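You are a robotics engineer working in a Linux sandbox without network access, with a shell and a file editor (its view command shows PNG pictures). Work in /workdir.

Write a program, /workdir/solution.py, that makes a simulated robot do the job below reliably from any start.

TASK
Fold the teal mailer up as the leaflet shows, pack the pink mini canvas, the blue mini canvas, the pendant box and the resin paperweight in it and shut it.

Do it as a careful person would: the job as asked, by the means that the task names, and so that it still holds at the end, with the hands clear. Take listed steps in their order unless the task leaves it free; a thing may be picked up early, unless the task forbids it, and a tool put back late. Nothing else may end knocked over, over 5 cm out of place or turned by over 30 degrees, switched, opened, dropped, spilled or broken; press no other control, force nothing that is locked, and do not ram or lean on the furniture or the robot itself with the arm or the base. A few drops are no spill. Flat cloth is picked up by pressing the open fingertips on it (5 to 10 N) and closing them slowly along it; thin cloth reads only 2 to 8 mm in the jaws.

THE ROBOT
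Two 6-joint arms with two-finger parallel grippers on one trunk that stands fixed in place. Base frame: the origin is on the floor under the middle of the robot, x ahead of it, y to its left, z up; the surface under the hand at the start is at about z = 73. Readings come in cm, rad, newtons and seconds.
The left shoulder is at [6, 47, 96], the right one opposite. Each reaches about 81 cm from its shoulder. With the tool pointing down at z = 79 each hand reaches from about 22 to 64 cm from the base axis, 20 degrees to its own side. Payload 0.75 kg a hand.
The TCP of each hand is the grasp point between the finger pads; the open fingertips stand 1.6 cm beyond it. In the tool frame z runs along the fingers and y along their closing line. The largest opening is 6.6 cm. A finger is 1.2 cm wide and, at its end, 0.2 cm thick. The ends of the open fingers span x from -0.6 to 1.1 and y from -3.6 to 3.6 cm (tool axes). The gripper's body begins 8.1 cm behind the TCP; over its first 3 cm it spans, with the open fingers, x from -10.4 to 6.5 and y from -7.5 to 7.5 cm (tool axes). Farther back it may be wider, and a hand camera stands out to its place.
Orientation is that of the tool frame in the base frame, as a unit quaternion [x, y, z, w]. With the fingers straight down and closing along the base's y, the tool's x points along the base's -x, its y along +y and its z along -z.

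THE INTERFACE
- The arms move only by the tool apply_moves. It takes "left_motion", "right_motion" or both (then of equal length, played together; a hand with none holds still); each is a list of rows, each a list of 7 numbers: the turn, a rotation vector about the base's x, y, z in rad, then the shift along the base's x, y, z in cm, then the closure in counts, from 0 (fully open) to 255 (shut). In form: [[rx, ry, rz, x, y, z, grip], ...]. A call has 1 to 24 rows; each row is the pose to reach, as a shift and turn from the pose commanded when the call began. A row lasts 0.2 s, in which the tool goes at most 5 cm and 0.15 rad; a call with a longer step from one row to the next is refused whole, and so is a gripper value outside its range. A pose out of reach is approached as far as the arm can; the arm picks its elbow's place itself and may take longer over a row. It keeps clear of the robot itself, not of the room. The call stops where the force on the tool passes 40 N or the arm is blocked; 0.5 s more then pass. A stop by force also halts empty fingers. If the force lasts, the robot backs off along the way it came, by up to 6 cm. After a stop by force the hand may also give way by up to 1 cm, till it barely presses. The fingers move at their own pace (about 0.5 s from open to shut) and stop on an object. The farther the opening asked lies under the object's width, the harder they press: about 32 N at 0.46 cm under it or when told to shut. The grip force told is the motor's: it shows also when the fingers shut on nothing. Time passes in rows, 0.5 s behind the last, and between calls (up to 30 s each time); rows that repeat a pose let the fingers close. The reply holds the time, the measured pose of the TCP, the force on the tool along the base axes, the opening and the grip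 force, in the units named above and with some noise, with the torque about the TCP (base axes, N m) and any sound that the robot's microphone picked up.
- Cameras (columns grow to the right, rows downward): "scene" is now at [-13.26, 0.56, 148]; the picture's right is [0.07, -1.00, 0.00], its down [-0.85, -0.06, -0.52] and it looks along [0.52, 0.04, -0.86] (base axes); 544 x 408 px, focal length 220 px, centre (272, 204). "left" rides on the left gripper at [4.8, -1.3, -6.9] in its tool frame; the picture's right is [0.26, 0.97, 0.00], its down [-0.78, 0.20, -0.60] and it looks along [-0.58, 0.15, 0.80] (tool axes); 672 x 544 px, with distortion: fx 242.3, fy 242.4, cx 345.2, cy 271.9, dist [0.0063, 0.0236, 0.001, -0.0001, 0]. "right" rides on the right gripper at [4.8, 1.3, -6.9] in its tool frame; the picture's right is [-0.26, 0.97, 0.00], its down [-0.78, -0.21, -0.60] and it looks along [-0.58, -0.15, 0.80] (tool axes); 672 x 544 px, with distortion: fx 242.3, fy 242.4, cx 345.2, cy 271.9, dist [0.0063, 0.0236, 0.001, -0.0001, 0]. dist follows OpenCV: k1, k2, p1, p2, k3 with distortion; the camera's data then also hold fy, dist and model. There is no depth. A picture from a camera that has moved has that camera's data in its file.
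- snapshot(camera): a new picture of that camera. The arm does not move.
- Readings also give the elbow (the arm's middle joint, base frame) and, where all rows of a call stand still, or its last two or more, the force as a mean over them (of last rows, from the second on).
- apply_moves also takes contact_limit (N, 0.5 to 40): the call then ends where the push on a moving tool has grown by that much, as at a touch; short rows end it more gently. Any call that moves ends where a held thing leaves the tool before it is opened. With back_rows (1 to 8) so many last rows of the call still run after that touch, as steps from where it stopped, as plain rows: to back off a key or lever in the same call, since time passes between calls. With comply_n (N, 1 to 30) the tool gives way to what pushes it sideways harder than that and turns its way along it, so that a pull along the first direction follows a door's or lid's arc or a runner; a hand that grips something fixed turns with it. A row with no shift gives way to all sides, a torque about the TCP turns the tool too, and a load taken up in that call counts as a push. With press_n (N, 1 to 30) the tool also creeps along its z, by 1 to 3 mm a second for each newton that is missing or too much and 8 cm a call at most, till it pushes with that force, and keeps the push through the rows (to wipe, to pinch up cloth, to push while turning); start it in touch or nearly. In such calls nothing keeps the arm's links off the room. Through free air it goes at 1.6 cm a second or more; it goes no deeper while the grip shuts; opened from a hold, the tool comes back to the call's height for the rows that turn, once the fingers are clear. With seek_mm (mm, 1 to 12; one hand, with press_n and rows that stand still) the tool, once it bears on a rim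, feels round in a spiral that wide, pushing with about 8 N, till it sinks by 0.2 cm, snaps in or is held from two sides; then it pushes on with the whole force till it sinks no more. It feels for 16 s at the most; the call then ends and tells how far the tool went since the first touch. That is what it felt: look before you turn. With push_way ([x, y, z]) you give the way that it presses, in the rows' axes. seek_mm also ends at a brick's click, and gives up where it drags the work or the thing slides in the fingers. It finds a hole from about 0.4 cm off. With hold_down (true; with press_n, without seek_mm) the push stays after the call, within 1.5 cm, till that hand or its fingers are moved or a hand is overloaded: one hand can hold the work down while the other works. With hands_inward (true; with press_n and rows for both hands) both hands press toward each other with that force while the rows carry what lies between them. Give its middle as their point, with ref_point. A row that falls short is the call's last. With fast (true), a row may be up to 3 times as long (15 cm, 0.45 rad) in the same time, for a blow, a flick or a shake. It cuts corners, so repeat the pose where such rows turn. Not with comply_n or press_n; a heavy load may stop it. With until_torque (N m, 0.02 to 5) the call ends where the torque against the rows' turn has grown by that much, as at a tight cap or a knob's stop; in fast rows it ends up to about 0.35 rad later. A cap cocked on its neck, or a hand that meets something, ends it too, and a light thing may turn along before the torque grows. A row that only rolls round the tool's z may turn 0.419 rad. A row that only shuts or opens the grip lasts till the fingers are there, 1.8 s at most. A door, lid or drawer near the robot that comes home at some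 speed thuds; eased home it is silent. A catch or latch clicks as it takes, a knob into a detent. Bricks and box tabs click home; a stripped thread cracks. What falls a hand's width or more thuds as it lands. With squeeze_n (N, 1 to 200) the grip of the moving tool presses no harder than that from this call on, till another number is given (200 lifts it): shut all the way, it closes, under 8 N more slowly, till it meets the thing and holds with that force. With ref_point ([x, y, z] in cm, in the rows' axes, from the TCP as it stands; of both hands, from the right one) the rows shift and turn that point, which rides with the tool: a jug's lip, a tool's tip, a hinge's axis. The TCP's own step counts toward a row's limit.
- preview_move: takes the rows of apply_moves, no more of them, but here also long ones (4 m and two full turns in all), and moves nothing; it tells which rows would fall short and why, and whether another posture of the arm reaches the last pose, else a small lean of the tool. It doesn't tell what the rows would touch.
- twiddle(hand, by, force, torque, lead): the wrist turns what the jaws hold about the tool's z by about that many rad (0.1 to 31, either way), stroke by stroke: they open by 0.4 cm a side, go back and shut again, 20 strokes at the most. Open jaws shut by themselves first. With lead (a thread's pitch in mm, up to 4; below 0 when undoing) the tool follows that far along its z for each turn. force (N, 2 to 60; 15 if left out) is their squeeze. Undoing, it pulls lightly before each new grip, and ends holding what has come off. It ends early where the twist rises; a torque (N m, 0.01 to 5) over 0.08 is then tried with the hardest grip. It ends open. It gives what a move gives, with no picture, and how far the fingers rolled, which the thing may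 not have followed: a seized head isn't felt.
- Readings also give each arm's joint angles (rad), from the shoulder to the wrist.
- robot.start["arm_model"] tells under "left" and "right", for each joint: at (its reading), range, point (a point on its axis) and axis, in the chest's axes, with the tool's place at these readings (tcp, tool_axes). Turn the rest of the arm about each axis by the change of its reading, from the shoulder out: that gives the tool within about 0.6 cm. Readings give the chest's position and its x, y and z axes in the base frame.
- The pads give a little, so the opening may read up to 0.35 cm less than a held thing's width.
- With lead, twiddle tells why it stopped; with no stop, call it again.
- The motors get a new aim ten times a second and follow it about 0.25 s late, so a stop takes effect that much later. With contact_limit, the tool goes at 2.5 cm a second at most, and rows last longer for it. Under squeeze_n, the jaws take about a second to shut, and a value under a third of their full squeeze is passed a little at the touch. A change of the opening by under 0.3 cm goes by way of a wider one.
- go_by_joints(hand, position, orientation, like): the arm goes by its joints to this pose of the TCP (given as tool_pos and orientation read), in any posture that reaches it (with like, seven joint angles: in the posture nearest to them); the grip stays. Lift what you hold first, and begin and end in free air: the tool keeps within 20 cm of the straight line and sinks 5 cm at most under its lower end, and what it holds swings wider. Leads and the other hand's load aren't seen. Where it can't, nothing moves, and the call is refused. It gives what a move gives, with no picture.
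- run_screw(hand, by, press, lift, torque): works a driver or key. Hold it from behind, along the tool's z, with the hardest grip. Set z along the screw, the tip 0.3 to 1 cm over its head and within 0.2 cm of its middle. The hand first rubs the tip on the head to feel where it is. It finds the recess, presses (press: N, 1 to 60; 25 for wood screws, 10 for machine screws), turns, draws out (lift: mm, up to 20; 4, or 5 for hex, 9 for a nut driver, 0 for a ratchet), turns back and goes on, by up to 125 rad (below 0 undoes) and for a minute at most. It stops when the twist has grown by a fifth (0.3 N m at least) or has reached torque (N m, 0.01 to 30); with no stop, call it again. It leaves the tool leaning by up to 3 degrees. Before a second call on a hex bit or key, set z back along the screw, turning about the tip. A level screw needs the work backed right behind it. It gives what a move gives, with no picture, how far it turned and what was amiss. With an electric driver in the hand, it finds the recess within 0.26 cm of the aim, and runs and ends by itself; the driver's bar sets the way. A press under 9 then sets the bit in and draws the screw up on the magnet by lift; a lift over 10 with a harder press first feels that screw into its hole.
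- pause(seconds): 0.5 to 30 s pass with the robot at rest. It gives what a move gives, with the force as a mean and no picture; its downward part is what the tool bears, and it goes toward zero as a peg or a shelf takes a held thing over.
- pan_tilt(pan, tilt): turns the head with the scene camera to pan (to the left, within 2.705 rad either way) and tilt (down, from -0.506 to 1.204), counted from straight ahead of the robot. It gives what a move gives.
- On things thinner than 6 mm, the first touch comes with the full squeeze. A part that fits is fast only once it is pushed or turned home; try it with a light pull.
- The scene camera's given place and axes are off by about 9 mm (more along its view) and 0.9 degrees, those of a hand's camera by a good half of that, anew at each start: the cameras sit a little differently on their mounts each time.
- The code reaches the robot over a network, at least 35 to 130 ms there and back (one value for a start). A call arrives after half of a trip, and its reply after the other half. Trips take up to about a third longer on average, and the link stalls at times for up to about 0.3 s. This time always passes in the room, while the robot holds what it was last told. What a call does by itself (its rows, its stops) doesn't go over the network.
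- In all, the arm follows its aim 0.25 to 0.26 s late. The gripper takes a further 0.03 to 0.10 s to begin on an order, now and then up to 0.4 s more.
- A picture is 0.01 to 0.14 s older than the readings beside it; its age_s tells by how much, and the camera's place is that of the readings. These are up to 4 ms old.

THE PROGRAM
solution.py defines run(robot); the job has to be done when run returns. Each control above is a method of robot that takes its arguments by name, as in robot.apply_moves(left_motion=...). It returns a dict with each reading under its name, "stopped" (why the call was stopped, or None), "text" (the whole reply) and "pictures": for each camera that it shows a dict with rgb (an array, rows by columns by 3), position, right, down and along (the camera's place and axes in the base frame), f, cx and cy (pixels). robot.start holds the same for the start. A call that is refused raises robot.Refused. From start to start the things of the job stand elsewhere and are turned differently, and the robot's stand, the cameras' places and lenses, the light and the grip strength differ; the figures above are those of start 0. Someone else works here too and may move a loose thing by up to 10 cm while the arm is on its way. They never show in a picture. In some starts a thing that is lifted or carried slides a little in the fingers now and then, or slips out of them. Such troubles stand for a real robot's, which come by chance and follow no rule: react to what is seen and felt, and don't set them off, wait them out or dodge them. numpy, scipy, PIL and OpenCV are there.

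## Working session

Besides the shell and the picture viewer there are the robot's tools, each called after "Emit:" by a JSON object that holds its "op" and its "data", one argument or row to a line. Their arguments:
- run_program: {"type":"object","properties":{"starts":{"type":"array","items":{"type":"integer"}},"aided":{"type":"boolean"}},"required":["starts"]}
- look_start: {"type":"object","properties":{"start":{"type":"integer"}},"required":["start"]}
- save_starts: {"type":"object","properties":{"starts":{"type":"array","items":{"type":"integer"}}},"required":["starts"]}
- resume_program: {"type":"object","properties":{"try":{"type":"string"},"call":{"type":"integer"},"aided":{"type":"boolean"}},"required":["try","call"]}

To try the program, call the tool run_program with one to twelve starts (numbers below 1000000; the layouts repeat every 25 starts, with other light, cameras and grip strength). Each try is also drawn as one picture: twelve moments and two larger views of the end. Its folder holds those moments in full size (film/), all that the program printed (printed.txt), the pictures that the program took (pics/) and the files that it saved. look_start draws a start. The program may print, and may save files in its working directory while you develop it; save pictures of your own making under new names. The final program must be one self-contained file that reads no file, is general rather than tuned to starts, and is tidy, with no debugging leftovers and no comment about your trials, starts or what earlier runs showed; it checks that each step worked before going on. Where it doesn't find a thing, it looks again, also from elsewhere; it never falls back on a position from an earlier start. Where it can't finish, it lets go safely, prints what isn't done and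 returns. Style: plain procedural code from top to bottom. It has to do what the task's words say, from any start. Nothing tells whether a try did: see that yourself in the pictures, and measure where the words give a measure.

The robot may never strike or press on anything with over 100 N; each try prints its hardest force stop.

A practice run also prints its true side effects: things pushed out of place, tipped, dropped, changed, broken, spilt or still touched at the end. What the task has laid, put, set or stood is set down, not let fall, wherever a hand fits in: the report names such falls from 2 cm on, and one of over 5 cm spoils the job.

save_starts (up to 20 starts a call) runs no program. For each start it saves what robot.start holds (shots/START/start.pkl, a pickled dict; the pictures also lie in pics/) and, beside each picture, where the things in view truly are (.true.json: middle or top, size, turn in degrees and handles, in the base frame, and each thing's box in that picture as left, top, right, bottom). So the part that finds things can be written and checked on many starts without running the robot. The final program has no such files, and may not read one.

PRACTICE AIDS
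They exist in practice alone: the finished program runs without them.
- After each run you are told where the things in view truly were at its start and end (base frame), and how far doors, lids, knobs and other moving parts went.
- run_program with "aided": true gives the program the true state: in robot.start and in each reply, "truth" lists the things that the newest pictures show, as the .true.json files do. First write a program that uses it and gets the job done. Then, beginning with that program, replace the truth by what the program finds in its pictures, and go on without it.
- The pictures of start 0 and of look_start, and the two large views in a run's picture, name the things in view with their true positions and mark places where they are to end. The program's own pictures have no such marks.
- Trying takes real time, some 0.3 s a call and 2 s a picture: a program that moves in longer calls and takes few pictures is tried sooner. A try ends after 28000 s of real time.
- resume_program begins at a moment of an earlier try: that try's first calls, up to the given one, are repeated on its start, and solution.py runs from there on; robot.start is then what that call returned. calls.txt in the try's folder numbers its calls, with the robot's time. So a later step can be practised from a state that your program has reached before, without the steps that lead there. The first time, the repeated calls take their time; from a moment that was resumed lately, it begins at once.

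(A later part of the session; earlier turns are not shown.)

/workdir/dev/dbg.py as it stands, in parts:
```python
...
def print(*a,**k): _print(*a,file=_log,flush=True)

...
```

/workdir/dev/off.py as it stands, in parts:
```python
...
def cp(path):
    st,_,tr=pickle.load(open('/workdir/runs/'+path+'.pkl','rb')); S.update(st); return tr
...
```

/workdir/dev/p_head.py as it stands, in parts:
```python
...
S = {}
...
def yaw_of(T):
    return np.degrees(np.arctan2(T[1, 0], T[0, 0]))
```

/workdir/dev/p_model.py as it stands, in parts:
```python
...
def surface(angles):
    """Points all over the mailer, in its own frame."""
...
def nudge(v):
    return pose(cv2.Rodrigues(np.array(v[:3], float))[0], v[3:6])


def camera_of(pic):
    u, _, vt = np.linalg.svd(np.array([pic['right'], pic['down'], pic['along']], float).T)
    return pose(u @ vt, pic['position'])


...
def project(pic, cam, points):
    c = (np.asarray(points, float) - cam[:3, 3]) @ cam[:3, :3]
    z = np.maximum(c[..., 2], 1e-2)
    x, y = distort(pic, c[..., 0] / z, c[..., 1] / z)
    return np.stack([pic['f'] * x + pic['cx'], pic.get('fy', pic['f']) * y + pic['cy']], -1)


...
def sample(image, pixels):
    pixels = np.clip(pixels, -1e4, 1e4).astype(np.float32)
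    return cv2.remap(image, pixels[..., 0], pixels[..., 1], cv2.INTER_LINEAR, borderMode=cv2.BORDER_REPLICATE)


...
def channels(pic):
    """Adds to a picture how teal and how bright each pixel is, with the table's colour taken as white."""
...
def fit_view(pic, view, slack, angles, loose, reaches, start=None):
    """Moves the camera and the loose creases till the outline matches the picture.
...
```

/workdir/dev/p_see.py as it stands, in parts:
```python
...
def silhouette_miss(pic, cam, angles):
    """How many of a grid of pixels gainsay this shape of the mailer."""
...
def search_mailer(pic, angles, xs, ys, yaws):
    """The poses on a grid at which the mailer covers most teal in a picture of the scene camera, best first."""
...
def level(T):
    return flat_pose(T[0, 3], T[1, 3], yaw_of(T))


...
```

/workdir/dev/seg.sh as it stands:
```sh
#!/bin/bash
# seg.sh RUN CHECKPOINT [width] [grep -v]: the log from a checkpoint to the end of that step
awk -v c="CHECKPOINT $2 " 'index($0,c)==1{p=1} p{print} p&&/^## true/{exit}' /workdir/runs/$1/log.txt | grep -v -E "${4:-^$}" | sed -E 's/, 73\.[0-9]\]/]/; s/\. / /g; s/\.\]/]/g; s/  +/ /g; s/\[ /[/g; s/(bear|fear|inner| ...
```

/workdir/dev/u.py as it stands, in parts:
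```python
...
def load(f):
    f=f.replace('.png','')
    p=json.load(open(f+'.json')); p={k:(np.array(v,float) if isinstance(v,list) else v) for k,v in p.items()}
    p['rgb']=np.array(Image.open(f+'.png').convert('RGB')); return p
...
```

```bash
cd /workdir/dev; sed -n 1,135p p_ops.py; grep -n "def hold_lid" -A32 p_ops.py; cat off.py
```

```text
# ---------------------------------------------------------------- sliding the flat blank
HUB = (38.5, 39.0)


def pressing(force):
    return {'press_n': force, 'push_way': [0, 0, -1], 'touching': True}


def press_down(hand, T, force, **options):
    """Sets the fingertips down at a pose and presses."""
    move(hand, shifted(T, UP * 1.2))
    settle(hand, shifted(T, UP * 1.2), 0.15)
    move(hand, shifted(T, UP * 0.1), step=1)
    return move(hand, *[aim_of(hand)] * 5, **pressing(force), **options)


def lift_off(hand, by=5, grip=None, **options):
    move(hand, shifted(aim_of(hand), UP * 1.2), touching=True, grip=grip, **options)
    rebase(hand)
    move(hand, shifted(aim_of(hand), UP * by))


def middle_of(M):
    """The point about which the flat blank turns in the least room, and its yaw."""
    return np.array([*(M @ [0, 5, 0, 1])[:2], yaw_of(M)])


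def ride(stops):
    """Mailer poses, a small step apart, through stops of its middle and yaw."""
    way = []
    for a, b in zip(stops, stops[1:]):
        a, b = np.array(a), np.array(b)
        count = int(max(np.linalg.norm(b[:2] - a[:2]) / 2.5, abs(b[2] - a[2]) / 6)) + 1
        way += [flat_pose(*(a + (b - a) * i / count)) @ pose(np.eye(3), [0, -5, 0]) for i in range(1, count + 1)]
    return way


def drag(spots, shift, turn):
    """Presses the open fingertips on one of these spots of the flat blank and drags it. The fingers slip, so they go farther than it should."""
    def stroke(spot, s):
        start = middle_of(S['mailer'])
        way = [S['mailer']] + ride([start, start + [*(1.15 * shift), turn]])
        turns = [turn_about(UP, turn * f) @ frame(-UP, [0, s, 0]) for f in np.linspace(-0.3, 0.7, len(way))]
        return [M @ pose(R, [*spot, CARD] - R @ tip_of()) for M, R in zip(way, turns)]

    def cost(choice):
        way = stroke(*choice)
        return strain('left', way[::3] + way[-1:]) + max(0, 33 - min(T[0, 3] for T in way)) + 0.02 * np.linalg.norm(choice[0])

    choice = min([(spot, s) for spot in spots for s in (1, -1)], key=cost)
    before = S['mailer']
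    travel('left', shifted(stroke(*choice)[0], UP * 7), grip=0)
    if not see_mailer() or apart(before, S['mailer']) > 3 or true_pose('left')[2, 3] > TABLE + 12:
        return
    way = stroke(*choice)
    press_down('left', way[0], 7)
    sunk = aim_of('left')[2, 3] - way[0][2, 3]
    move('left', *[shifted(T, UP * sunk) for T in way[1:]], step=2.6, turn=0.14, led=False, **pressing(7))
    lift_off('left')
    find_mailer()


def bring_blank():
    """Drags the flat blank to where it can be turned, and turns it till its front crease points roughly along the arm."""
    for _ in range(12):
        x, y, yaw = middle_of(S['mailer'])
        shift = np.array(HUB) - (x, y)
        turn = min((wrap(goal - yaw) for goal in (-22, 183)), key=abs)
        if np.linalg.norm(shift) > (4 if abs(turn) > 22 else 6):
            drag([(0, 0), (0, 8), (0, 16), (7, 0), (-7, 0), (14, 0), (-14, 0), (0, -7)], shift, 0)
        elif abs(turn) > 22:
            drag([(12.2 * a, 5.9 * b) for a in (1, -1) for b in (1, -1)], shift, np.clip(turn, -60, 60))
        else:
            return True
    return False


# ---------------------------------------------------------------- bending flaps
# A hinge is a point on a crease and the way the flat flap points from it, in the mailer frame.
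FRONT = (np.array([-2.4, -5.9, 0]), np.array([0, -1.0, 0]))
NOTCH = (np.array([0, -5.9, 0]), FRONT[1])
EAR = (np.array([9.5, 8.3, 0]), np.array([1.0, 0, 0]))


def angle_of(name):
    return S['angles'].get(name, 0.0)


def outward(side):
    return np.array([1.0 if side == 'R' else -1.0, 0, 0])


def stepwise(stops, size=8):
    """Points between the stops, a small step apart."""
    stops = np.array(stops, float)
    return [a + (b - a) * f for a, b in zip(stops, stops[1:]) for f in np.linspace(0, 1, int(np.abs(b - a).max() / size) + 2)[1:]]


def rolled(out, s, roll):
    """The tool's turn with the fingers across a crease, leaning inward by roll; the finger s is the outer one."""
    return frame(-UP * cosine(roll) + out * sine(roll), s * (out * cosine(roll) + UP * sine(roll)))


def on_flap(hinge, s, angle, radius=2.9):
    """The tool's pose with the fingers along a flap that stands at this angle, and their tips this far from the crease."""
    crease, out = hinge
    return at(crease + UP * CARD / 2 + radius * (out * cosine(angle) + UP * sine(angle)), rolled(out, s, angle - 90), tip_of())


def better_way_round(way_of):
    """Which of the left hand's two ways round suits a way; way_of gives the poses for each."""
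    return min((1, -1), key=lambda s: strain('left', way_of(s)))


def lift_edge(name, hinge, depth):
    """Lifts a flat flap a little: one fingertip presses behind its crease, the other catches its edge, and the hand rolls over.
    Tells whether a finger then fits under it."""
    crease, out = hinge
    spot = crease - out * min(6.35 - depth, 1.45)
    s = better_way_round(lambda s: [at(spot + UP * 4, rolled(out, s, r), tip_of(-s)) for r in (0, 42, -50)])

    def over(height, roll=-2.6):
        return at(spot + UP * height, rolled(out, s, roll), tip_of(-s))

    if not come_to(lambda: [over(4), over(0, 42)], {name: 8}):
        return False
    held = 0
    if press_down('left', over(0.2), 13, led=False):
        move('left', aim_of('left'), aim_of('left'), grip=counts(depth - 0.7), squeeze_n=11, led=False, **pressing(13))
        tip = tip_of(-s, S['now']['left_grip_width'])
        pivot = (np.linalg.inv(S['mailer']) @ aim_of('left') @ [*tip, 1])[:3]
        for roll in (2, 4.5, 7, 10, 14, 19, 26, 34, 42):
            pivot[2] = (np.linalg.inv(S['mailer']) @ aim_of('left') @ [*tip, 1])[2]
import pickle
for f in 'p_head p_model p_see p_finger p_arm p_move p_look p_ops p_side p_item p_pack p_shut p_main'.split(): exec(open(f'/workdir/dev/{f}.py').read())
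np.set_printoptions(precision=2,suppress=True,linewidth=200)
def cp(path):
    st,_,tr=pickle.load(open('/workdir/runs/'+path+'.pkl','rb')); S.update(st); return tr
def _box(x,y,z,d=0.9):
    g=np.array(np.meshgrid(*[np.linspace(a,b,int((b-a)/d)+2) for a,b in (x,y,z)],indexing='ij')).reshape(3,-1).T
    lo,hi=g.min(0),g.max(0); return g[((g==lo)|(g==hi)).any(1)]
PARTS={'rail':_box((-2,2.3),(-7.5,7.5),(-11.7,-8.1)),'cube':_box((4,6.5),(-2.3,2.3),(-10,-7)),'wrist':_box((-2.5,2.5),(-2.5,2.5),(-24,-11.7)),
 'box':_box((-2.2,2.2),(-2.3,2.3),(-1.6,1.6))@turn_about([0,1,0],-30).T+[-8.5,0,-10.9]}
def finger_points(w,s):
    P=[]
    for t in np.arange(0,9.7,0.5):
        x0,x1=max(-0.2-0.03*t-0.3*max(0,t-3),-1.8),min(0.85+0.21*t,1.9); y1=min(0.2+0.416*t,3.1)
        P+=[(x,s*(w/2+y),1.64-t) for x in np.linspace(x0,x1,4) for y in np.linspace(0,y1,4)]
    return np.array(P)
FAR=[cv2.distanceTransform((CHART!=k).astype(np.uint8),cv2.DIST_L2,5)/20 for k in range(len(NAMES))]
def clearance(T,angles,w=0.3,skip=(),skip_fingers=()):
    """T: tool pose in the mailer frame -> sorted list of (gap, part, panel)"""
    out=[]; sh=fold(angles)
    for part,P in {**PARTS,'f+':finger_points(w,1),'f-':finger_points(w,-1)}.items():
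        Q=P@T[:3,:3].T+T[:3,3]; out.append((round(Q[:,2].min(),1),part,'table'))
        for k,n in enumerate(NAMES):
            if n in skip or (part[0]=='f' and n in skip_fingers): continue
            L=(Q-sh[1][k])@sh[0][k]; c=np.clip((L[:,0]+24)*20,0,959).astype(int); r=np.clip((L[:,1]+14)*20,0,899).astype(int)
            out.append((round(max(0,np.hypot(FAR[k][r,c],L[:,2]).min()-0.14),1),part,n))
    return sorted(out)
def rel(T): return np.linalg.inv(S['mailer'])@T
def worst(lst,n=3): return ' '.join(f'{g:.1f}:{p}/{q}' for g,p,q in lst[:n])
HANDPTS=np.vstack(list(PARTS.values()))[::7]
def trouble(hand,poses,detail=False):
    bad,q=plan_posture(hand,poses); qs=[]; T=as_read(hand,poses[0]); keep=0
    if bad>3 and not detail: return bad
    for goal in poses:
        for T in between(T,as_read(hand,goal),8,0.3):
            if detail: q=inverse(S['chain'][hand],T,q)[0]; qs.append(q)
            P=HANDPTS@T[:3,:3].T+T[:3,3]; low=P[P[:,2]<90]
            keep=max(keep,0.3*max(0,22-low[:,0].min()) if len(low) else 0)
    return (bad+keep,np.degrees(np.array(qs))) if detail else bad+keep
def footprint(M,angles):
    P=rim_points(fold(angles),np.array([0,0,50.]),RIM)[0]@M[:3,:3].T+M[:3,3]; return P.min(0),P.max(0)
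```

```bash
cd /workdir/dev; ./seg.sh 085_start1 pack_pinkcanvas0 170 "park" | cut -d'|' -f1,2 | sed -E 's/ (back|bear|fear|front|inner|outer|top).*//' | head -70
```

```text
CHECKPOINT pack_pinkcanvas0 752 t 1322.5
> 752 station 44 37 -65 4
> 752 carry
> 752 take_flap_front -1
> 752 come_to 81
 753 t1324 travel<come_to l [-9.8 0.4 29.7] e0.3 F[2 -1 -7] w4.00 | [41.9, 23.5] y-77 t0
 joints 754 left [40 -14 0 115 -3 44 -46] -> [41 -12 0 116 -3 44 -46] t 1324.3 1327.7
 755 t1330 travel<come_to l [-3.1 -6.6 9.4] e1.1 F[-8 5 3] w4.50 | [41.9, 23.5] y-77 t0
756 look100 l FAIL 46/136 err [0.19 -2.05] -8.1
> 756 find_mailer
 760 t1341 travel<find_mailer l [4.9 -1.5 24.8] e0.7 F[-11 6 -2] w4.50 | [41.9, 23.5] y-77 t0
761 look101 l FAIL 49/163 err [5.28 5.14] -89.0
 765 t1352 travel<find_mailer l [4.9 -1.5 24.8] e0.7 F[-4 4 1] w4.50 | [41.9, 23.5] y-77 t0
766 look102 l ok 68/159 err [1.3 7.86] -90.5
 square hand -90.5 head -88.6 err [1.2 7.88]
< 766 find_mailer -> True t1352 wall1717 M[43.1 31.38] -166 
 768 t1361 travel<come_to l [-1.8 -5.7 8.8] e0.8 F[2 -1 6] w4.50 | [42.4, 22.7] y-79 t0
769 look103 l ok 47/81 err [2.69 5.33] -90.6
 square hand -90.6 head -89.2 err [2.86 5.37]
< 770 come_to -> True t1361 wall1729 M[45.26 28.07] -169 
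 771 t1364 take_flap<carry l [-4 -6 5.3] e2.8 F[1 5 30] w4.40 | [44.0, 21.1, 76.3] y-82 t32
 STOP 772 stopped in row 1 (left hand): the force on the tool passed its limit at 40 N (the readings are from after the stop); the commanded
 772 t1365 settle<pinch l [-2.9 -6.3 3.8] e1.0 F[1 -1 -7] w4.34 | [44.4, 16.6, 74.8] y-80 t16
 773 t1366 settle<pinch l [-2.9 -5.7 3.9] e1.0 F[-7 2 2] w4.53 | [43.8, 16.5] y-80 t0
 774 t1368 pinch<take_flap l [-2.4 -6.1 3.3] e0.3 F[0 -0 4] w0.00 | [43.8, 16.5] y-80 t0
 775 t1369 unpinch<take_flap l [-2.2 -6.2 3.2] e0.3 F[1 -1 4] w6.57 | [43.8, 16.5] y-80 t0
 776 t1370 take_flap<carry l [-2.7 -5.9 9.2] e0.4 F[1 -1 -8] w6.57 | [43.8, 16.5] y-80 t0
777 look104 l ok 51/121 err [-4.64 4.5 ] -89.7
< 777 take_flap_front -> False t1370 wall1739 M[39.16 21 ] -170 
< 777 carry -> None t1370 wall1739 M[39.16 21 ] -170 
> 777 carry
> 777 take_flap_front 1
> 777 come_to 81
 779 t1381 travel<come_to l [-2.2 -5.7 8.5] e0.9 F[-5 4 3] w4.46 | [43.8, 16.5] y-81 t0
780 look105 l ok 23/45 err [-4.37 4.4 ] -89.5
 square hand -89.5 head None err [-4.37 4.4 ]
< 781 come_to -> True t1381 wall1750 M[39.43 20.9 ] -171 
 782 t1384 take_flap<carry l [-2.4 -5.7 3.2] e0.3 F[1 -2 5] w4.46 | [45.0, 16.7] y-85 t0
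 783 t1384 settle<pinch l [-2.4 -5.9 3 ] e0.1 F[-11 6 3] w4.46 | [45.0, 16.7] y-85 t0
 784 t1386 pinch<take_flap l [-2.5 -5.8 3.1] e0.2 F[-7 7 4] w1.05 | [44.3, 17.2] y-89 t0
 785 t1387 unpinch<take_flap l [-2.4 -5.8 3.1] e0.2 F[-11 6 3] w6.57 | [44.2, 17.0] y-89 t0
 786 t1388 take_flap<carry l [-2.6 -5.6 9.1] e0.3 F[-0 -1 -9] w6.57 | [44.2, 17.0] y-89 t0
787 look106 l ok 60/86 err [3.66 4.76] -90.9
< 787 take_flap_front -> False t1388 wall1759 M[47.86 21.76] -180 
< 787 carry -> None t1388 wall1759 M[47.86 21.76] -180 
> 787 carry
> 787 take_flap_front 1
> 787 come_to 81
 788 t1392 travel<come_to l [-2.1 -6 8.4] e0.4 F[-14 4 0] w4.46 | [47.4, 18.3] y-107 t0
789 look107 l ok 30/41 err [4.86 3.54] -89.7
 square hand -89.7 head None err [4.86 3.54]
 791 t1395 travel<come_to l [-2.4 -5.8 8.4] e0.3 F[-18 8 2] w4.46 | [47.9, 18.3, 74.3] y-109 t12
792 look108 l FAIL 19/48 err [4.36 3.54] -87.7
> 792 find_mailer
< 799 find_mailer -> False t1410 wall1790 M[52.26 21.84] 163 
 800 t1418 travel<come_to l [-1.9 -6 7.6] e1.2 F[-16 8 2] w4.46 | [51.9, 19.5] y-123 t0
801 look109 l ok 37/55 err [6.01 2.03] -88.7
 square hand -88.7 head -94.0 err [5.63 1.92]
< 802 come_to -> False t1418 wall1798 M[57.53 21.42] 144 
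< 802 take_flap_front -> False t1418 wall1798 M[57.53 21.42] 144 
< 802 carry -> None t1418 wall1798 M[57.53 21.42] 144 
> 802 carry
> 802 take_flap_front 1
> 802 come_to 81
< 802 come_to -> False t1418 wall1799 M[57.53 21.42] 144 
< 802 take_flap_front -> False t1418 wall1799 M[57.53 21.42] 144 
< 802 carry -> None t1418 wall1799 M[57.53 21.42] 144 
> 802 carry
> 802 take_flap_front 1
> 802 come_to 81
```

```bash
cd /workdir/dev; sed -n 135,352p p_ops.py | grep -n -E "^def " ; sed -n '/^def take_flap/,/^def fold_front/p' p_ops.py | head -90; grep -n "def hold_lid" -A34 p_side.py p_ops.py | cut -d- -f3- | head -50; ls ../runs/085_start1/pics | grep scene.png | tail -8
```

```text
12:def scoop_up(hinge, name, length):
37:def raise_flap(hinge, name, length, edge, bring):
47:def take_flap(hinge, name, s, then=list):
64:def bend(hinge, name, s, to):
71:def leave_flap(hinge, name, s, rest):
79:def carry_way(goal, by):
92:def carried(s, goal, by):
98:def slide(s, goal, by):
106:def leave_front(s):
114:def carry(goal):
131:def station(x, y, yaw, near=3):
144:def fold_front():
162:def wall_of(ear):
166:def on_ear(ear, s, slant, wall, angle, back=0.0):
174:def work_ear(ear, stops, slants):
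207:def fold_back():
215:def fold_ear(ear):
def take_flap(hinge, name, s, then=list):
    """Pinches a raised flap; then gives the poses that are to follow. Tells whether the hand holds it."""
    def on(radius):
        return on_flap(hinge, s, max(angle_of(name), 50), radius)

    if not come_to(lambda: [on(8.5), on(2.9), *then()], {name: 5}, counts(4.5)):
        return False
    move('left', on(7), on(2.9))
    if pinch('left', on(2.9)):
        S['angles'][name] = max(angle_of(name), 50)
        return True
    unpinch('left', 6.6)
    move('left', on(9))
    see_mailer({name: 30})
    return False


def bend(hinge, name, s, to):
    """Turns the held flap about its crease. Tells whether the hand still has it."""
    way = [on_flap(hinge, s, a) for a, in stepwise([[angle_of(name)], [to]])]
    S['angles'][name] = to
    return move('left', *way, touching=True, turn=0.09) and has_card('left')


def leave_flap(hinge, name, s, rest):
    """Eases the held flap back to where it will rest, and lets go."""
    bend(hinge, name, s, rest)
    unpinch('left', 4.5)
    move('left', on_flap(hinge, s, rest, 9))


# ---------------------------------------------------------------- carrying the mailer by its front wall
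def carry_way(goal, by):
    """The mailer's poses on its way to a goal, turning by so many degrees. It swings out to turn, away from the things on the table."""
    if angle_of('back') < 40:
        a, b = middle_of(S['mailer']), middle_of(goal)
        b[2] = a[2] + by
        return ride([a, *([(*HUB, a[2]), (*HUB, b[2])] if abs(by) > 40 else []), b])
    start = np.array([*S['mailer'][:2, 3], yaw_of(S['mailer'])])
    end = np.array([*goal[:2, 3], start[2] + by])
    count = int(max(np.linalg.norm((end - start)[:2]) / 2.5, abs(by) / 6)) + 1
    swing_out = np.array([0, max(0, 31 - (start[1] + end[1]) / 2) * min(1, abs(by) / 90), 0])
    return [flat_pose(*(start + (end - start) * f + swing_out * sine(180 * f))) for f in np.linspace(0, 1, count + 1)[1:]]


def carried(s, goal, by):
    """The hand's poses that slide the mailer to a goal, turning it by about so many degrees."""
    grasp = np.linalg.inv(S['mailer']) @ on_flap(FRONT, s, max(angle_of('front'), 80))
    return [M @ grasp for M in carry_way(goal, by + wrap(yaw_of(goal) - yaw_of(S['mailer']) - by))]


def slide(s, goal, by):
    """Slides the mailer by the held front wall."""
    grasp = np.linalg.inv(S['mailer']) @ on_flap(FRONT, s, max(angle_of('front'), 80))
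    move('left', *carried(s, goal, by), touching=True)
    S['mailer'] = level(true_pose('left') @ np.linalg.inv(grasp))
    S['angles']['front'] = max(angle_of('front'), 80)


def leave_front(s):
    """Lets go of the front wall. While the side walls do not hold it yet, it is first stood upright."""
    if angle_of('outerR') < 80:
        bend(FRONT, 'front', s, 94)
    leave_flap(FRONT, 'front', s, 87)
    S['angles']['front'] = 84 if angle_of('outerR') < 80 else 87


def carry(goal):
    """Slides the mailer toward a goal: all the way, or half of it if the arm cannot turn it so far in one go."""
    def cost(choice):
        way = carried(*choice)
        return strain('left', [on_flap(FRONT, choice[0], 84, 8.5)] + way[::3] + way[-1:]) + abs(choice[2]) / 400

    by = wrap(yaw_of(goal) - yaw_of(S['mailer']))
    turns = [by] + [by - 360 * np.sign(by)] * int(abs(by) > 150)
    choice = min([(s, goal, turn) for s in (1, -1) for turn in turns], key=cost)
    if cost(choice) > 1.8 and abs(by) > 60:
        choice = min([(s, flat_pose(42, 36, yaw_of(S['mailer']) + turn / 2), turn / 2) for s in (1, -1) for turn in turns], key=cost)
    if take_flap(FRONT, 'front', choice[0], lambda: carried(*choice)[::3]):
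        slide(*choice)
        leave_front(choice[0])
        see_mailer()


def station(x, y, yaw, near=3):
    """Brings the mailer to a place. Tells whether it then stands there."""
    for tries in range(5):
        if apart(S['mailer'], flat_pose(x, y, yaw)) < near + 0.5 * tries:
            return True
        carry(flat_pose(x, y, yaw))
p_side.py:44:def hold_lid(side):
    """Pinches the lid with the right hand, across a wing's crease. Tells whether the hand holds it."""
    if not travel('right', on_wing(side, 9), TABLE + 14, grip=0, then=[on_wing(side)]):
        return False
    settle('right', on_wing(side, 9))
    if not look('right', {'back': 1, 'lid': 1}, 0.1, 1.5):
        return False
    move('right', on_wing(side, 7), on_wing(side))
    S['held'] = np.linalg.inv(S['mailer']) @ on_wing(side), angle_of('back'), S['mailer']
    return pinch('right', on_wing(side))


def lean_lid(to):
    """Turns the held lid about the back wall's crease."""
    grasp, start, M = S['held']
    turn = turn_about([1, 0, 0], to - start)
    crease = np.array([0, 5.9, CARD / 2])
    S['angles']['back'] = min(to, 87)
    move('right', shifted(M @ pose(turn, crease - turn @ crease) @ grasp, -0.4 * UP), touching=True, turn=0.06)


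def leave_lid():
    unpinch('right', 6.6)
    T = aim_of('right')
    move('right', shifted(T, -9 * T[:3, 2]), shifted(T, -14 * T[:3, 2] + 5 * UP))


def pitched(out, lean, pitch):
    """The tool's turn across a side wall, with its camera toward the lid and its wrist pitched toward the front."""
    return rolled(out, int(out[0]), lean) @ turn_about([0, 1, 0], pitch)


def corner(finger=0, opening=6.6):
    return np.array([-0.2, finger * opening / 2, 1.64])

803_scene.png
809_scene.png
820_scene.png
829_scene.png
834_scene.png
836_scene.png
838_scene.png
841_scene.png
```

```bash
cd /workdir; ls runs/085_start1/pics | grep -E "^(78|79|80)[0-9]_.*png" | tr '\n' ' '; grep -n "look99\|look98" runs/085_start1/log.txt; python3 - <<'E'
from PIL import Image
import glob,pickle
W=Image.new('RGB',(1600,840))
fs=sorted(glob.glob('runs/085_start1/pics/*_scene.png'))
fs=[f for f in fs if 785<int(f.split('/')[-1][:3])<805]
print(fs)
for i,f in enumerate(fs[:3]): W.paste(Image.open(f).resize((533,400)),(i*533,0))
for i,n in enumerate((99,100,101)):
    W.paste(Image.fromarray(pickle.load(open(f'runs/085_start1/look{n:03d}.pkl','rb'))['pic']['rgb']).resize((533,432)),(i*533,404))
W.save('dev/m.png')
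E
```

```text
791_left.png 795_left.png 798_scene.png 800_left.png 803_scene.png 805_left.png 808_left.png 809_scene.png 967:738 look98 l ok 146/210 err [-1.16 -0.58] -3.9 lid=-1(1) wingL=2(1) tw[-0.2 -6.3  1.4] sh[0.  0.  0.5] 1.4s
981:752 look99 l ok 57/61 err [ 0.19 -2.05] -8.1 lid=-0(0) wingL=84(83) tw[-0.1  3.7  2.8] sh[ 0.   0.1 -0.2] 0.2s
['runs/085_start1/pics/798_scene.png', 'runs/085_start1/pics/803_scene.png']
```

View /workdir/dev/m.png

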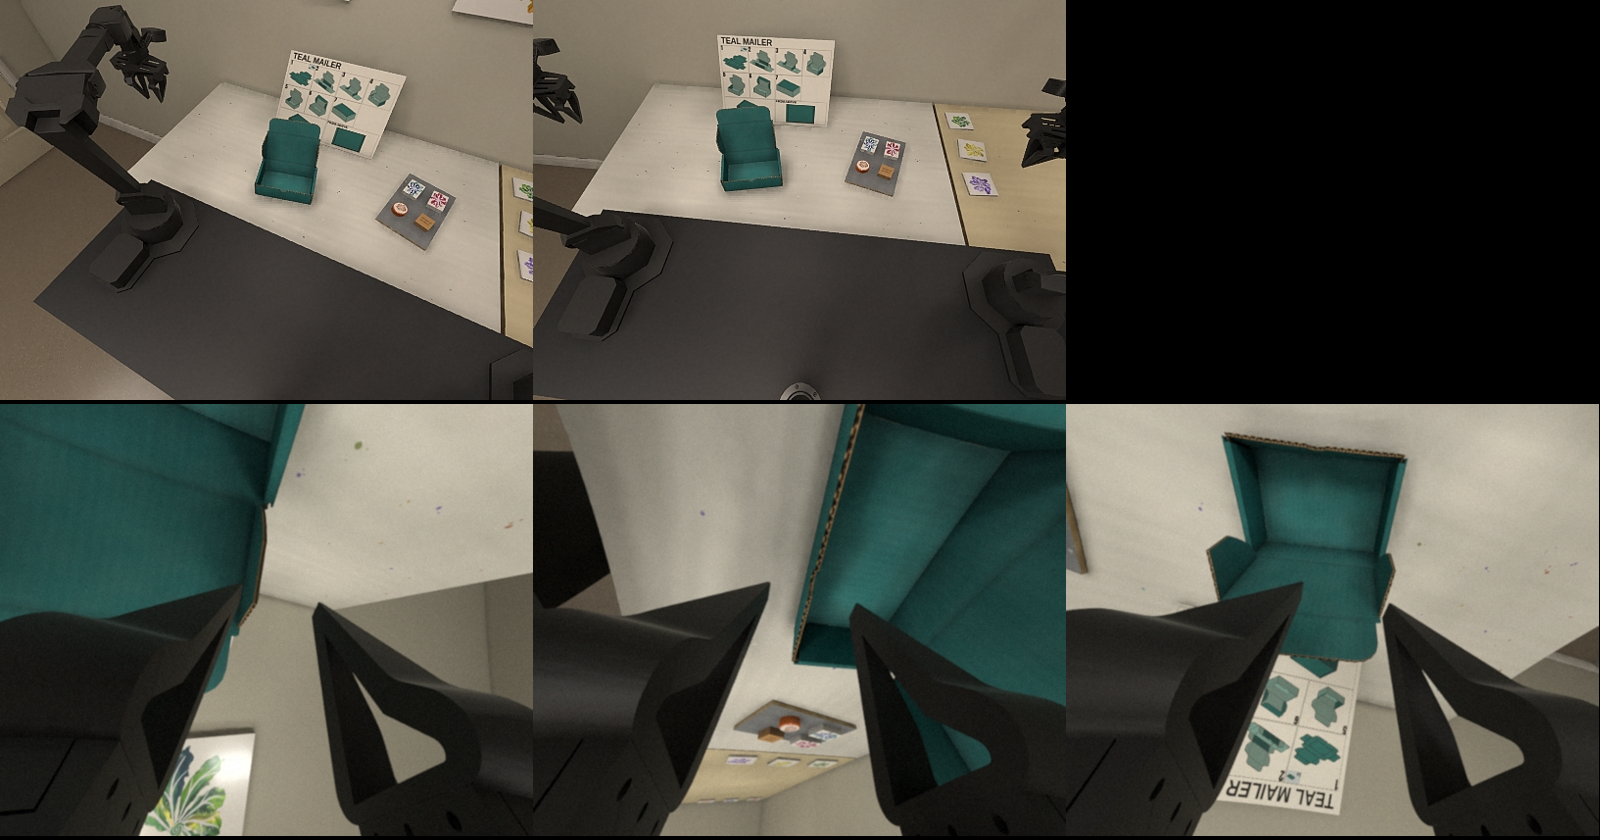

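```bash
cd /workdir; ls runs/085_start1/pics | grep -c true; grep -E "square hand" runs/085_start*/log.txt | awk '{h=$6; if (h!="None" && (h>8||h<-8)) print}' | cut -c1-110 | head -30; echo; grep -c "< .* find_mailer" runs/085_start*/log.txt | tr '\n' ' '; cat > dev/t_scene.py <<'E'
exec(open('/workdir/dev/off.py').read())
import json,time
from PIL import Image
def load(p):
    d=json.load(open(p[:-4]+'.json')); d['rgb']=np.array(Image.open(p).convert('RGB')); return d
cp('085_start1/cp_pack_pinkcanvas0')
for n in (798,803):
    pic=load(f'/workdir/runs/085_start1/pics/{n}_scene.png'); angles=S['angles']
    cam, points = camera_of(channels(pic)), surface(angles)
    score = cv2.GaussianBlur(pic['is_teal'] - 1.0 * ((pic['light'] > 0.4) & ~pic['is_teal']), (0, 0), 1.2).astype(np.float32)
    t=time.time(); Ts=search_mailer(pic,angles,np.arange(20, 64, 1.5), np.arange(-14, 60, 1.5), np.arange(-180, 180, 6)); print(time.time()-t,len(points))
    for T in Ts[:14]:
        c=np.linalg.inv(T)@cam; t=time.time()
        w,_,m,tot=fit_view(pic, lambda w: nudge(w) @ c, [0.004, 0.004, 0.1, 2, 2, 0.6], angles, {}, (6, 4, 3, 3))
        U=level(T @ np.linalg.inv(nudge(w)))
        print(T[:2,3],round(yaw_of(T)),round(float(sample(score,project(pic,cam,(points@T[:3,:3].T+T[:3,3])[None])).mean()),2),m,tot,U[:2,3],round(yaw_of(U)),silhouette_miss(pic,nudge(w)@c,angles),round(time.time()-t,2))
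E
python3 dev/t_scene.py
```

```text
0
runs/085_start1/log.txt:   square hand -90.5 head -88.6 err [1.2  7.88]
runs/085_start1/log.txt:   square hand -90.6 head -89.2 err [2.86 5.37]
runs/085_start1/log.txt:   square hand -88.7 head -94.0 err [5.63 1.92]
runs/085_start13/log.txt:   square hand -177.7 head -179.8 err [-0.17 -0.55]
runs/085_start13/log.txt:   square hand -179.4 head -179.8 err [-0.14 -0.48]
runs/085_start13/log.txt:   square hand -179.7 head 179.5 err [-0.08 -0.18]
runs/085_start13/log.txt:   square hand -179.6 head 178.3 err [ 1.16 -1.01]
runs/085_start13/log.txt:   square hand 178.3 head 178.1 err [ 1.16 -1.1 ]
runs/085_start13/log.txt:   square hand 179.2 head 179.3 err [-0.49 -0.95]
runs/085_start13/log.txt:   square hand 177.7 head 178.4 err [ 0.13 -3.25]
runs/085_start21/log.txt:   square hand -178.9 head -178.0 err [-2.18 -3.64]
runs/085_start21/log.txt:   square hand -179.8 head -179.4 err [-0.34 -0.24]
runs/085_start8/log.txt:   square hand -178.8 head 178.9 err [-0.52 -0.18]
runs/085_start8/log.txt:   square hand 179.4 head 179.0 err [-0.56 -0.17]
runs/085_start8/log.txt:   square hand 179.4 head 179.6 err [-0.16 -1.36]
runs/085_start8/log.txt:   square hand 178.8 head 178.8 err [-0.37 -2.21]
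runs/085_start8/log.txt:   square hand 177.7 head 174.1 err [0.76 0.04]
runs/085_start8/log.txt:   square hand 177.6 head 177.6 err [-0.3 -0.7]

runs/085_start1/log.txt:11 runs/085_start10/log.txt:6 runs/085_start12/log.txt:2 runs/085_start13/log.txt:8 runs/085_start14/log.txt:1 runs/085_start20/log.txt:7 runs/085_start21/log.txt:7 runs/085_start3/log.txt:7 runs/085_start5/log.txt:7 runs/085_start7/log.txt:7 runs/085_start8/log.txt:8 runs/085_start9/log.txt:6 2.484604835510254 451
[48.5 26.5] -174 0.99 76 227 [47.18 28.64] -166 765 0.08
[48.5 26.5] -180 0.99 44 242 [48.05 26.01] 171 751 0.07
[48.5 26.5] -168 0.98 76 222 [47.17 28.68] -165 760 0.07
[50.  23.5] 24 0.98 68 250 [48.93 21.23] 17 686 0.08
[48.5 23.5] 18 0.98 65 260 [48.32 23.97] 13 638 0.09
[48.5 26.5] -162 0.98 60 247 [48.15 24.38] -164 702 0.08
[48.5 23.5] 12 0.97 59 255 [47.95 23.04] 4 561 0.07
[48.5 26.5] -156 0.97 65 260 [48.12 24.41] -163 698 0.07
[48.5 26.5] 174 0.97 49 241 [48.23 25.97] 169 755 0.07
[50.  23.5] 30 0.97 26 201 [49.26 23.62] 34 766 0.07
[48.5 26.5] -150 0.96 54 289 [48.15 26.34] -143 555 0.07
[48.5 23.5] 6 0.96 58 254 [47.99 23.08] 4 560 0.07
[48.5 26.5] -144 0.94 56 283 [48.42 26.41] -143 557 0.07
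[48.5 26.5] 168 0.94 52 240 [48.25 25.95] 169 756 0.07
2.2190909385681152 451
[48.5 26.5] -174 0.98 73 239 [47.26 28.21] -166 823 0.07
[48.5 26.5] -168 0.98 75 234 [47.25 28.28] -166 814 0.06
[51.5 23.5] 24 0.98 59 245 [52.94 22.09] 19 768 0.06
[48.5 26.5] -162 0.98 74 234 [47.25 28.31] -165 812 0.06
[48.5 26.5] -180 0.98 46 243 [47.86 25.58] 171 784 0.06
[48.5 22. ] 18 0.97 66 279 [48.9  20.61] 16 722 0.07
[51.5 23.5] 30 0.97 50 213 [53.65 22.81] 23 797 0.07
[48.5 22. ] 12 0.97 65 259 [48.16 22.57] 7 589 0.07
[48.5 26.5] -156 0.97 48 284 [47.84 25.92] -142 583 0.07
[50.  26.5] 174 0.97 52 238 [48.56 25.79] 169 790 0.06
[48.5 26.5] -150 0.96 53 257 [48.29 26.08] -141 583 0.07
[48.5 26.5] -144 0.95 54 257 [48.74 26.16] -141 580 0.07
[50.  23.5] 6 0.94 65 257 [48.16 22.72] 6 585 0.07
[54.5 25. ] 36 0.94 43 248 [54.75 25.4 ] 40 841 0.07
```

```bash
cd /workdir; cat > dev/t_scene.py <<'E'
exec(open('/workdir/dev/off.py').read())
import json,time,glob,re,sys
from PIL import Image
from multiprocessing import Pool
def load(p):
    d=json.load(open(p[:-4]+'.json')); d['rgb']=np.array(Image.open(p).convert('RGB')); return d
def cands(pic,angles,grid):
    Ts=search_mailer(pic,angles,*grid); cam=camera_of(pic); out=[]
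    old=Ts[:4]; new=sorted(Ts,key=lambda T:silhouette_miss(pic,np.linalg.inv(T)@cam,angles))[:5]
    for name,L in (('old',old),('new',new)):
        f=[]
        for T in L:
            c=np.linalg.inv(T)@cam
            w,_,m,tot=fit_view(pic, lambda w: nudge(w) @ c, [0.004, 0.004, 0.1, 2, 2, 0.6], angles, {}, (6, 4, 3, 3))
            U=level(T @ np.linalg.inv(nudge(w))); f.append((m,tot,U))
        m,tot,U=max(f,key=lambda x:x[0]); out.append(f'{name} {m}/{tot} {U[:2,3].round()} {yaw_of(U):.0f}')
    return out
def job(a):
    run,n,cpn,ang=a; cp(run+'/'+cpn); pic=load(f'/workdir/runs/{run}/pics/{n:03d}_scene.png'); t=time.time()
    A={**S['angles'],**ang}
    return a,cands(pic,A,(np.arange(20, 64, 1.5), np.arange(-14, 60, 1.5), np.arange(-180, 180, 6))),round(time.time()-t,1)
J=[('085_start1',798,'cp_pack_pinkcanvas0',{}),('085_start1',803,'cp_pack_pinkcanvas0',{})]
for s in (8,13,21,5,20):
    # first picture after the failed shut
    L=open(f'/workdir/runs/085_start{s}/log.txt').read()
    fs=sorted(int(f.split('/')[-1][:3]) for f in glob.glob(f'/workdir/runs/085_start{s}/pics/*_scene.png'))
    fs=[n for n in fs if abs(load(f'/workdir/runs/085_start{s}/pics/{n:03d}_scene.png')['along'][1]-0.25)<0.05 and n>600]
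    print(s,fs)
    for n in fs[-3:]:
        for ang in ({'lid':25,'tuck':58},{'lid':55,'tuck':44}): J.append((f'085_start{s}',n,'cp_shut_lid0',ang))
for r in Pool(8).map(job,J): print(r)
E
nproc; python3 dev/t_scene.py
```

```text
2
8 [699, 705, 715, 725, 736, 746]
13 [722, 728, 738, 751, 756, 766, 776]
21 [669, 678, 683, 686, 701]
5 [789, 794, 809]
20 [737, 742, 756]
(('085_start1', 798, 'cp_pack_pinkcanvas0', {}), ['old 76/227 [47. 29.] -166', 'new 261/295 [44. 24.] -78'], 11.8)
(('085_start1', 803, 'cp_pack_pinkcanvas0', {}), ['old 75/234 [47. 28.] -166', 'new 255/282 [44. 23.] -77'], 19.0)
(('085_start8', 725, 'cp_shut_lid0', {'lid': 25, 'tuck': 58}), ['old 113/203 [46. 33.] 150', 'new 113/203 [46. 33.] 150'], 17.1)
(('085_start8', 725, 'cp_shut_lid0', {'lid': 55, 'tuck': 44}), ['old 130/202 [45. 33.] -35', 'new 130/202 [45. 33.] -35'], 13.9)
(('085_start8', 736, 'cp_shut_lid0', {'lid': 25, 'tuck': 58}), ['old 108/188 [45. 31.] 147', 'new 113/209 [45. 31.] -36'], 14.3)
(('085_start8', 736, 'cp_shut_lid0', {'lid': 55, 'tuck': 44}), ['old 138/174 [45. 31.] -34', 'new 138/174 [45. 31.] -34'], 15.3)
(('085_start8', 746, 'cp_shut_lid0', {'lid': 25, 'tuck': 58}), ['old 115/192 [45. 33.] 151', 'new 115/192 [45. 33.] 151'], 17.8)
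(('085_start8', 746, 'cp_shut_lid0', {'lid': 55, 'tuck': 44}), ['old 117/200 [44. 32.] -38', 'new 117/200 [44. 32.] -38'], 17.9)
(('085_start13', 756, 'cp_shut_lid0', {'lid': 25, 'tuck': 58}), ['old 110/189 [47. 33.] 144', 'new 110/189 [47. 33.] 144'], 10.1)
(('085_start13', 756, 'cp_shut_lid0', {'lid': 55, 'tuck': 44}), ['old 135/180 [47. 32.] -37', 'new 135/180 [47. 32.] -37'], 16.2)
(('085_start13', 766, 'cp_shut_lid0', {'lid': 25, 'tuck': 58}), ['old 98/197 [47. 31.] 148', 'new 107/210 [46. 31.] -34'], 15.8)
(('085_start13', 766, 'cp_shut_lid0', {'lid': 55, 'tuck': 44}), ['old 101/201 [47. 31.] -32', 'new 101/201 [47. 31.] -32'], 16.6)
(('085_start13', 776, 'cp_shut_lid0', {'lid': 25, 'tuck': 58}), ['old 117/193 [47. 29.] 146', 'new 111/194 [47. 29.] 145'], 16.9)
(('085_start13', 776, 'cp_shut_lid0', {'lid': 55, 'tuck': 44}), ['old 111/197 [47. 29.] -35', 'new 111/197 [47. 29.] -35'], 15.6)
(('085_start21', 683, 'cp_shut_lid0', {'lid': 25, 'tuck': 58}), ['old 80/167 [45. 36.] 152', 'new 80/167 [45. 36.] 152'], 17.2)
(('085_start21', 683, 'cp_shut_lid0', {'lid': 55, 'tuck': 44}), ['old 79/153 [45. 36.] -29', 'new 79/153 [45. 36.] -29'], 16.6)
(('085_start21', 686, 'cp_shut_lid0', {'lid': 25, 'tuck': 58}), ['old 99/169 [45. 36.] 149', 'new 99/169 [45. 36.] 149'], 14.5)
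(('085_start21', 686, 'cp_shut_lid0', {'lid': 55, 'tuck': 44}), ['old 101/158 [45. 36.] -31', 'new 104/156 [45. 36.] -30'], 15.6)
(('085_start21', 701, 'cp_shut_lid0', {'lid': 25, 'tuck': 58}), ['old 103/214 [47. 39.] 149', 'new 103/214 [47. 39.] 149'], 15.9)
(('085_start21', 701, 'cp_shut_lid0', {'lid': 55, 'tuck': 44}), ['old 140/199 [47. 39.] -34', 'new 140/199 [47. 39.] -34'], 15.3)
(('085_start5', 789, 'cp_shut_lid0', {'lid': 25, 'tuck': 58}), ['old 125/223 [45. 34.] -24', 'new 147/212 [45. 34.] 150'], 14.5)
(('085_start5', 789, 'cp_shut_lid0', {'lid': 55, 'tuck': 44}), ['old 58/200 [47. 37.] 8', 'new 150/204 [45. 34.] 150'], 13.4)
(('085_start5', 794, 'cp_shut_lid0', {'lid': 25, 'tuck': 58}), ['old 137/224 [44. 34.] -27', 'new 137/224 [44. 34.] -27'], 15.0)
(('085_start5', 794, 'cp_shut_lid0', {'lid': 55, 'tuck': 44}), ['old 96/198 [45. 34.] -30', 'new 141/207 [45. 34.] 148'], 15.5)
(('085_start5', 809, 'cp_shut_lid0', {'lid': 25, 'tuck': 58}), ['old 100/212 [45. 34.] 151', 'new 115/223 [45. 34.] -28'], 15.1)
(('085_start5', 809, 'cp_shut_lid0', {'lid': 55, 'tuck': 44}), ['old 159/199 [45. 34.] -30', 'new 159/199 [45. 34.] -30'], 14.0)
(('085_start20', 737, 'cp_shut_lid0', {'lid': 25, 'tuck': 58}), ['old 131/220 [43. 32.] -24', 'new 131/220 [43. 32.] -24'], 14.7)
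(('085_start20', 737, 'cp_shut_lid0', {'lid': 55, 'tuck': 44}), ['old 71/196 [44. 35.] 8', 'new 138/205 [43. 32.] 151'], 13.7)
(('085_start20', 742, 'cp_shut_lid0', {'lid': 25, 'tuck': 58}), ['old 134/220 [43. 32.] -23', 'new 134/220 [43. 32.] -23'], 13.7)
(('085_start20', 742, 'cp_shut_lid0', {'lid': 55, 'tuck': 44}), ['old 100/191 [43. 32.] -27', 'new 127/205 [43. 32.] 151'], 13.4)
(('085_start20', 756, 'cp_shut_lid0', {'lid': 25, 'tuck': 58}), ['old 144/223 [39. 26.] -24', 'new 146/208 [41. 26.] 153'], 11.1)
(('085_start20', 756, 'cp_shut_lid0', {'lid': 55, 'tuck': 44}), ['old 100/193 [40. 26.] -27', 'new 122/204 [41. 26.] 151'], 10.8)
```

```bash
cd /workdir/dev; sed -n 1,75p p_model.py; sed -n '/^def fit_view/,$p' p_model.py; grep -n "def on_wing" -A8 p_side.py
```

```text
# ---------------------------------------------------------------- the mailer's shape
# Mailer frame: origin under the middle of the floor panel, x along the long side, y toward the lid.
CARD = 0.28
TABLE = 73.0


def mirrored(half):
    return half + [(-x, y) for x, y in reversed(half)]


def make_panels():
    """name -> (parent, point on the crease, axis of the fold, outline in the flat blank)"""
    panels = {
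        'floor': (None, None, None, mirrored([(9.82, -5.9), (9.82, 5.9)])),
        'front': ('floor', (0, -5.9), (-1, 0), mirrored([(0.4, -10.62), (0.9, -11.05), (1.08, -11.62), (9.5, -11.62), (9.5, -5.9)])),
        'back': ('floor', (0, 5.9), (1, 0), mirrored([(9.5, 5.9), (9.5, 11.7)])),
        'lid': ('back', (0, 11.7), (1, 0), mirrored([(8.67, 11.7), (8.67, 23.15)])),
        'tuck': ('lid', (0, 23.15), (1, 0), mirrored([(8.2, 23.15), (8.2, 26.1), (7.95, 27.05), (7.25, 27.85), (6.1, 28.25)])),
    }
    ear = [(9.5, 6.15), (14.5, 6.15), (14.88, 6.53), (14.88, 9.8), (12.45, 11.18), (9.5, 11.4)]
    for s, side in ((-1, 'L'), (1, 'R')):
        for name, parent, x0, outline in (
                ('fear', 'front', 9.5, [(x, -y) for x, y in ear]),
                ('bear', 'back', 9.5, ear),
                ('outer', 'floor', 9.82, [(9.82, -5.9), (15.64, -5.9), (15.64, 5.9), (9.82, 5.9)]),
                ('top', 'outer' + side, 15.64, [(15.64, -5.58), (16.32, -5.58), (16.32, 5.58), (15.64, 5.58)]),
                ('inner', 'top' + side, 16.32, [(16.32, -5.55), (21.75, -5.35), (21.75, 5.35), (16.32, 5.55)]),
                ('wing', 'lid', 8.67, [(8.67, 11.85), (9.8, 12.12), (11.0, 12.9), (12.2, 14.35), (13.55, 16.8), (13.55, 20.7), (8.67, 22.42)])):
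            panels[name + side] = (parent, (s * x0, 0), (0, -s), [(s * x, y) for x, y in outline])
    return panels


PANELS = make_panels()
NAMES = list(PANELS)
SLOTS = [[(sx * x, sy * y) for x, y in ((8.89, 1.86), (9.35, 1.86), (9.35, 4.29), (8.89, 4.29))] for sx in (-1, 1) for sy in (-1, 1)]


def make_chart():
    """A raster of the flat blank (20 cells a cm) that holds each panel's number, and points along all panel edges."""
    chart = np.full((900, 960), -1, np.int8)
    rim = []
    for k, name in enumerate(NAMES):
        for hole, outline in enumerate([PANELS[name][3]] + (SLOTS if name == 'floor' else [])):
            poly = np.array(outline, float)
            cv2.fillPoly(chart, [np.round((poly + (24, 14)) * 320).astype(np.int32)], -1 if hole else k, shift=4)
            ahead = np.roll(poly, -1, 0)
            turn = np.sign(np.sum(poly[:, 0] * ahead[:, 1] - poly[:, 1] * ahead[:, 0])) * (-1 if hole else 1)
            for a, b in zip(poly, ahead):
                length = np.linalg.norm(b - a)
                along = (b - a) / length
                count = int(length / 0.4)
                rim += [(k, *(a + (b - a) * (i + 0.5) / count), *along, turn) for i in range(count)]
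    return chart, np.array(rim)


CHART, RIM = make_chart()


def fold(angles):
    """Each panel's turn and shift in the mailer frame, for crease angles in degrees."""
    turns, shifts = {'floor': np.eye(3)}, {'floor': np.array([0, 0, CARD / 2])}
    for name in NAMES[1:]:
        parent, point, axis, _ = PANELS[name]
        turn = cv2.Rodrigues(np.array([*axis, 0.0]) * np.radians(angles.get(name, 0.0)))[0]
        point = np.array([*point, 0.0])
        turns[name] = turns[parent] @ turn
        shifts[name] = shifts[parent] + turns[parent] @ (point - turn @ point)
    return np.array([turns[n] for n in NAMES]), np.array([shifts[n] for n in NAMES])


def on_panel(angles, name, x, y, up=0.0):
    """Where the blank's point (x, y) lies in the mailer frame."""
    turns, shifts = fold(angles)
    k = NAMES.index(name)
    return turns[k] @ [x, y, up] + shifts[k]
def fit_view(pic, view, slack, angles, loose, reaches, start=None):
    """Moves the camera and the loose creases till the outline matches the picture.
    view: offsets -> the camera in the mailer frame; slack: the doubts of these offsets; loose: crease -> doubt in degrees.
    Gives the offsets, the angles and how many outline points matched, of how many."""
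    channels(pic)
    free, n = list(loose), len(slack)
    doubt = np.r_[slack, [loose[name] for name in free]]

    def state(v):
        w = v * doubt
        return view(w[:n]), {**angles, **{name: angles.get(name, 0.0) + d for name, d in zip(free, w[n:])}}

    v, matched, total = np.zeros(len(doubt)), 0, 0
    if start is not None:
        v[:n] = start / doubt[:n]
    for reach in reaches:
        rim, uv, normal = outline_in(pic, *state(v))
        total = len(rim)
        off, found = find_edges(pic, uv, normal, reach) if total >= 8 else (None, [])
        if np.sum(found) < 8:
            return np.zeros(n), angles, 0, total
        rim, goal, normal = rim[found], (uv + off[:, None] * normal)[found], normal[found]

        def miss(u):
            c, a = state(u)
            return np.sum((project(pic, c, rim_points(fold(a), c[:3, 3], rim)[0]) - goal) * normal, 1)

        for _ in range(3):
            e = miss(v)
            J = np.array([(miss(v + 1e-3 * d) - e) / 1e-3 for d in np.eye(len(v))]).T
            width = max(0.7, reach / 4)
            w = 0.3 / width ** 2 / (1 + (e / width) ** 2)
            v = v - np.linalg.solve(J.T @ (J * w[:, None]) + np.eye(len(v)), J.T @ (w * e) + v)
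        matched = int(np.sum(np.abs(miss(v)) < 1.3))
    return (v * doubt)[:n], state(v)[1], matched, total
37:def on_wing(side, gap=0.0):
38-    turns, shifts = fold(S['angles'])
39-    k, out = NAMES.index('lid'), outward(side)
40-    away = out * cosine(24) + np.array([0, sine(24), 0])
41-    return at(turns[k] @ (np.array([8.9 * out[0], 18.5, 0]) + gap * away) + shifts[k], turns[k] @ frame(-away, -out[0] * UP), tip_of())
42-
43-
44-def hold_lid(side):
45-    """Pinches the lid with the right hand, across a wing's crease. Tells whether the hand holds it."""
```

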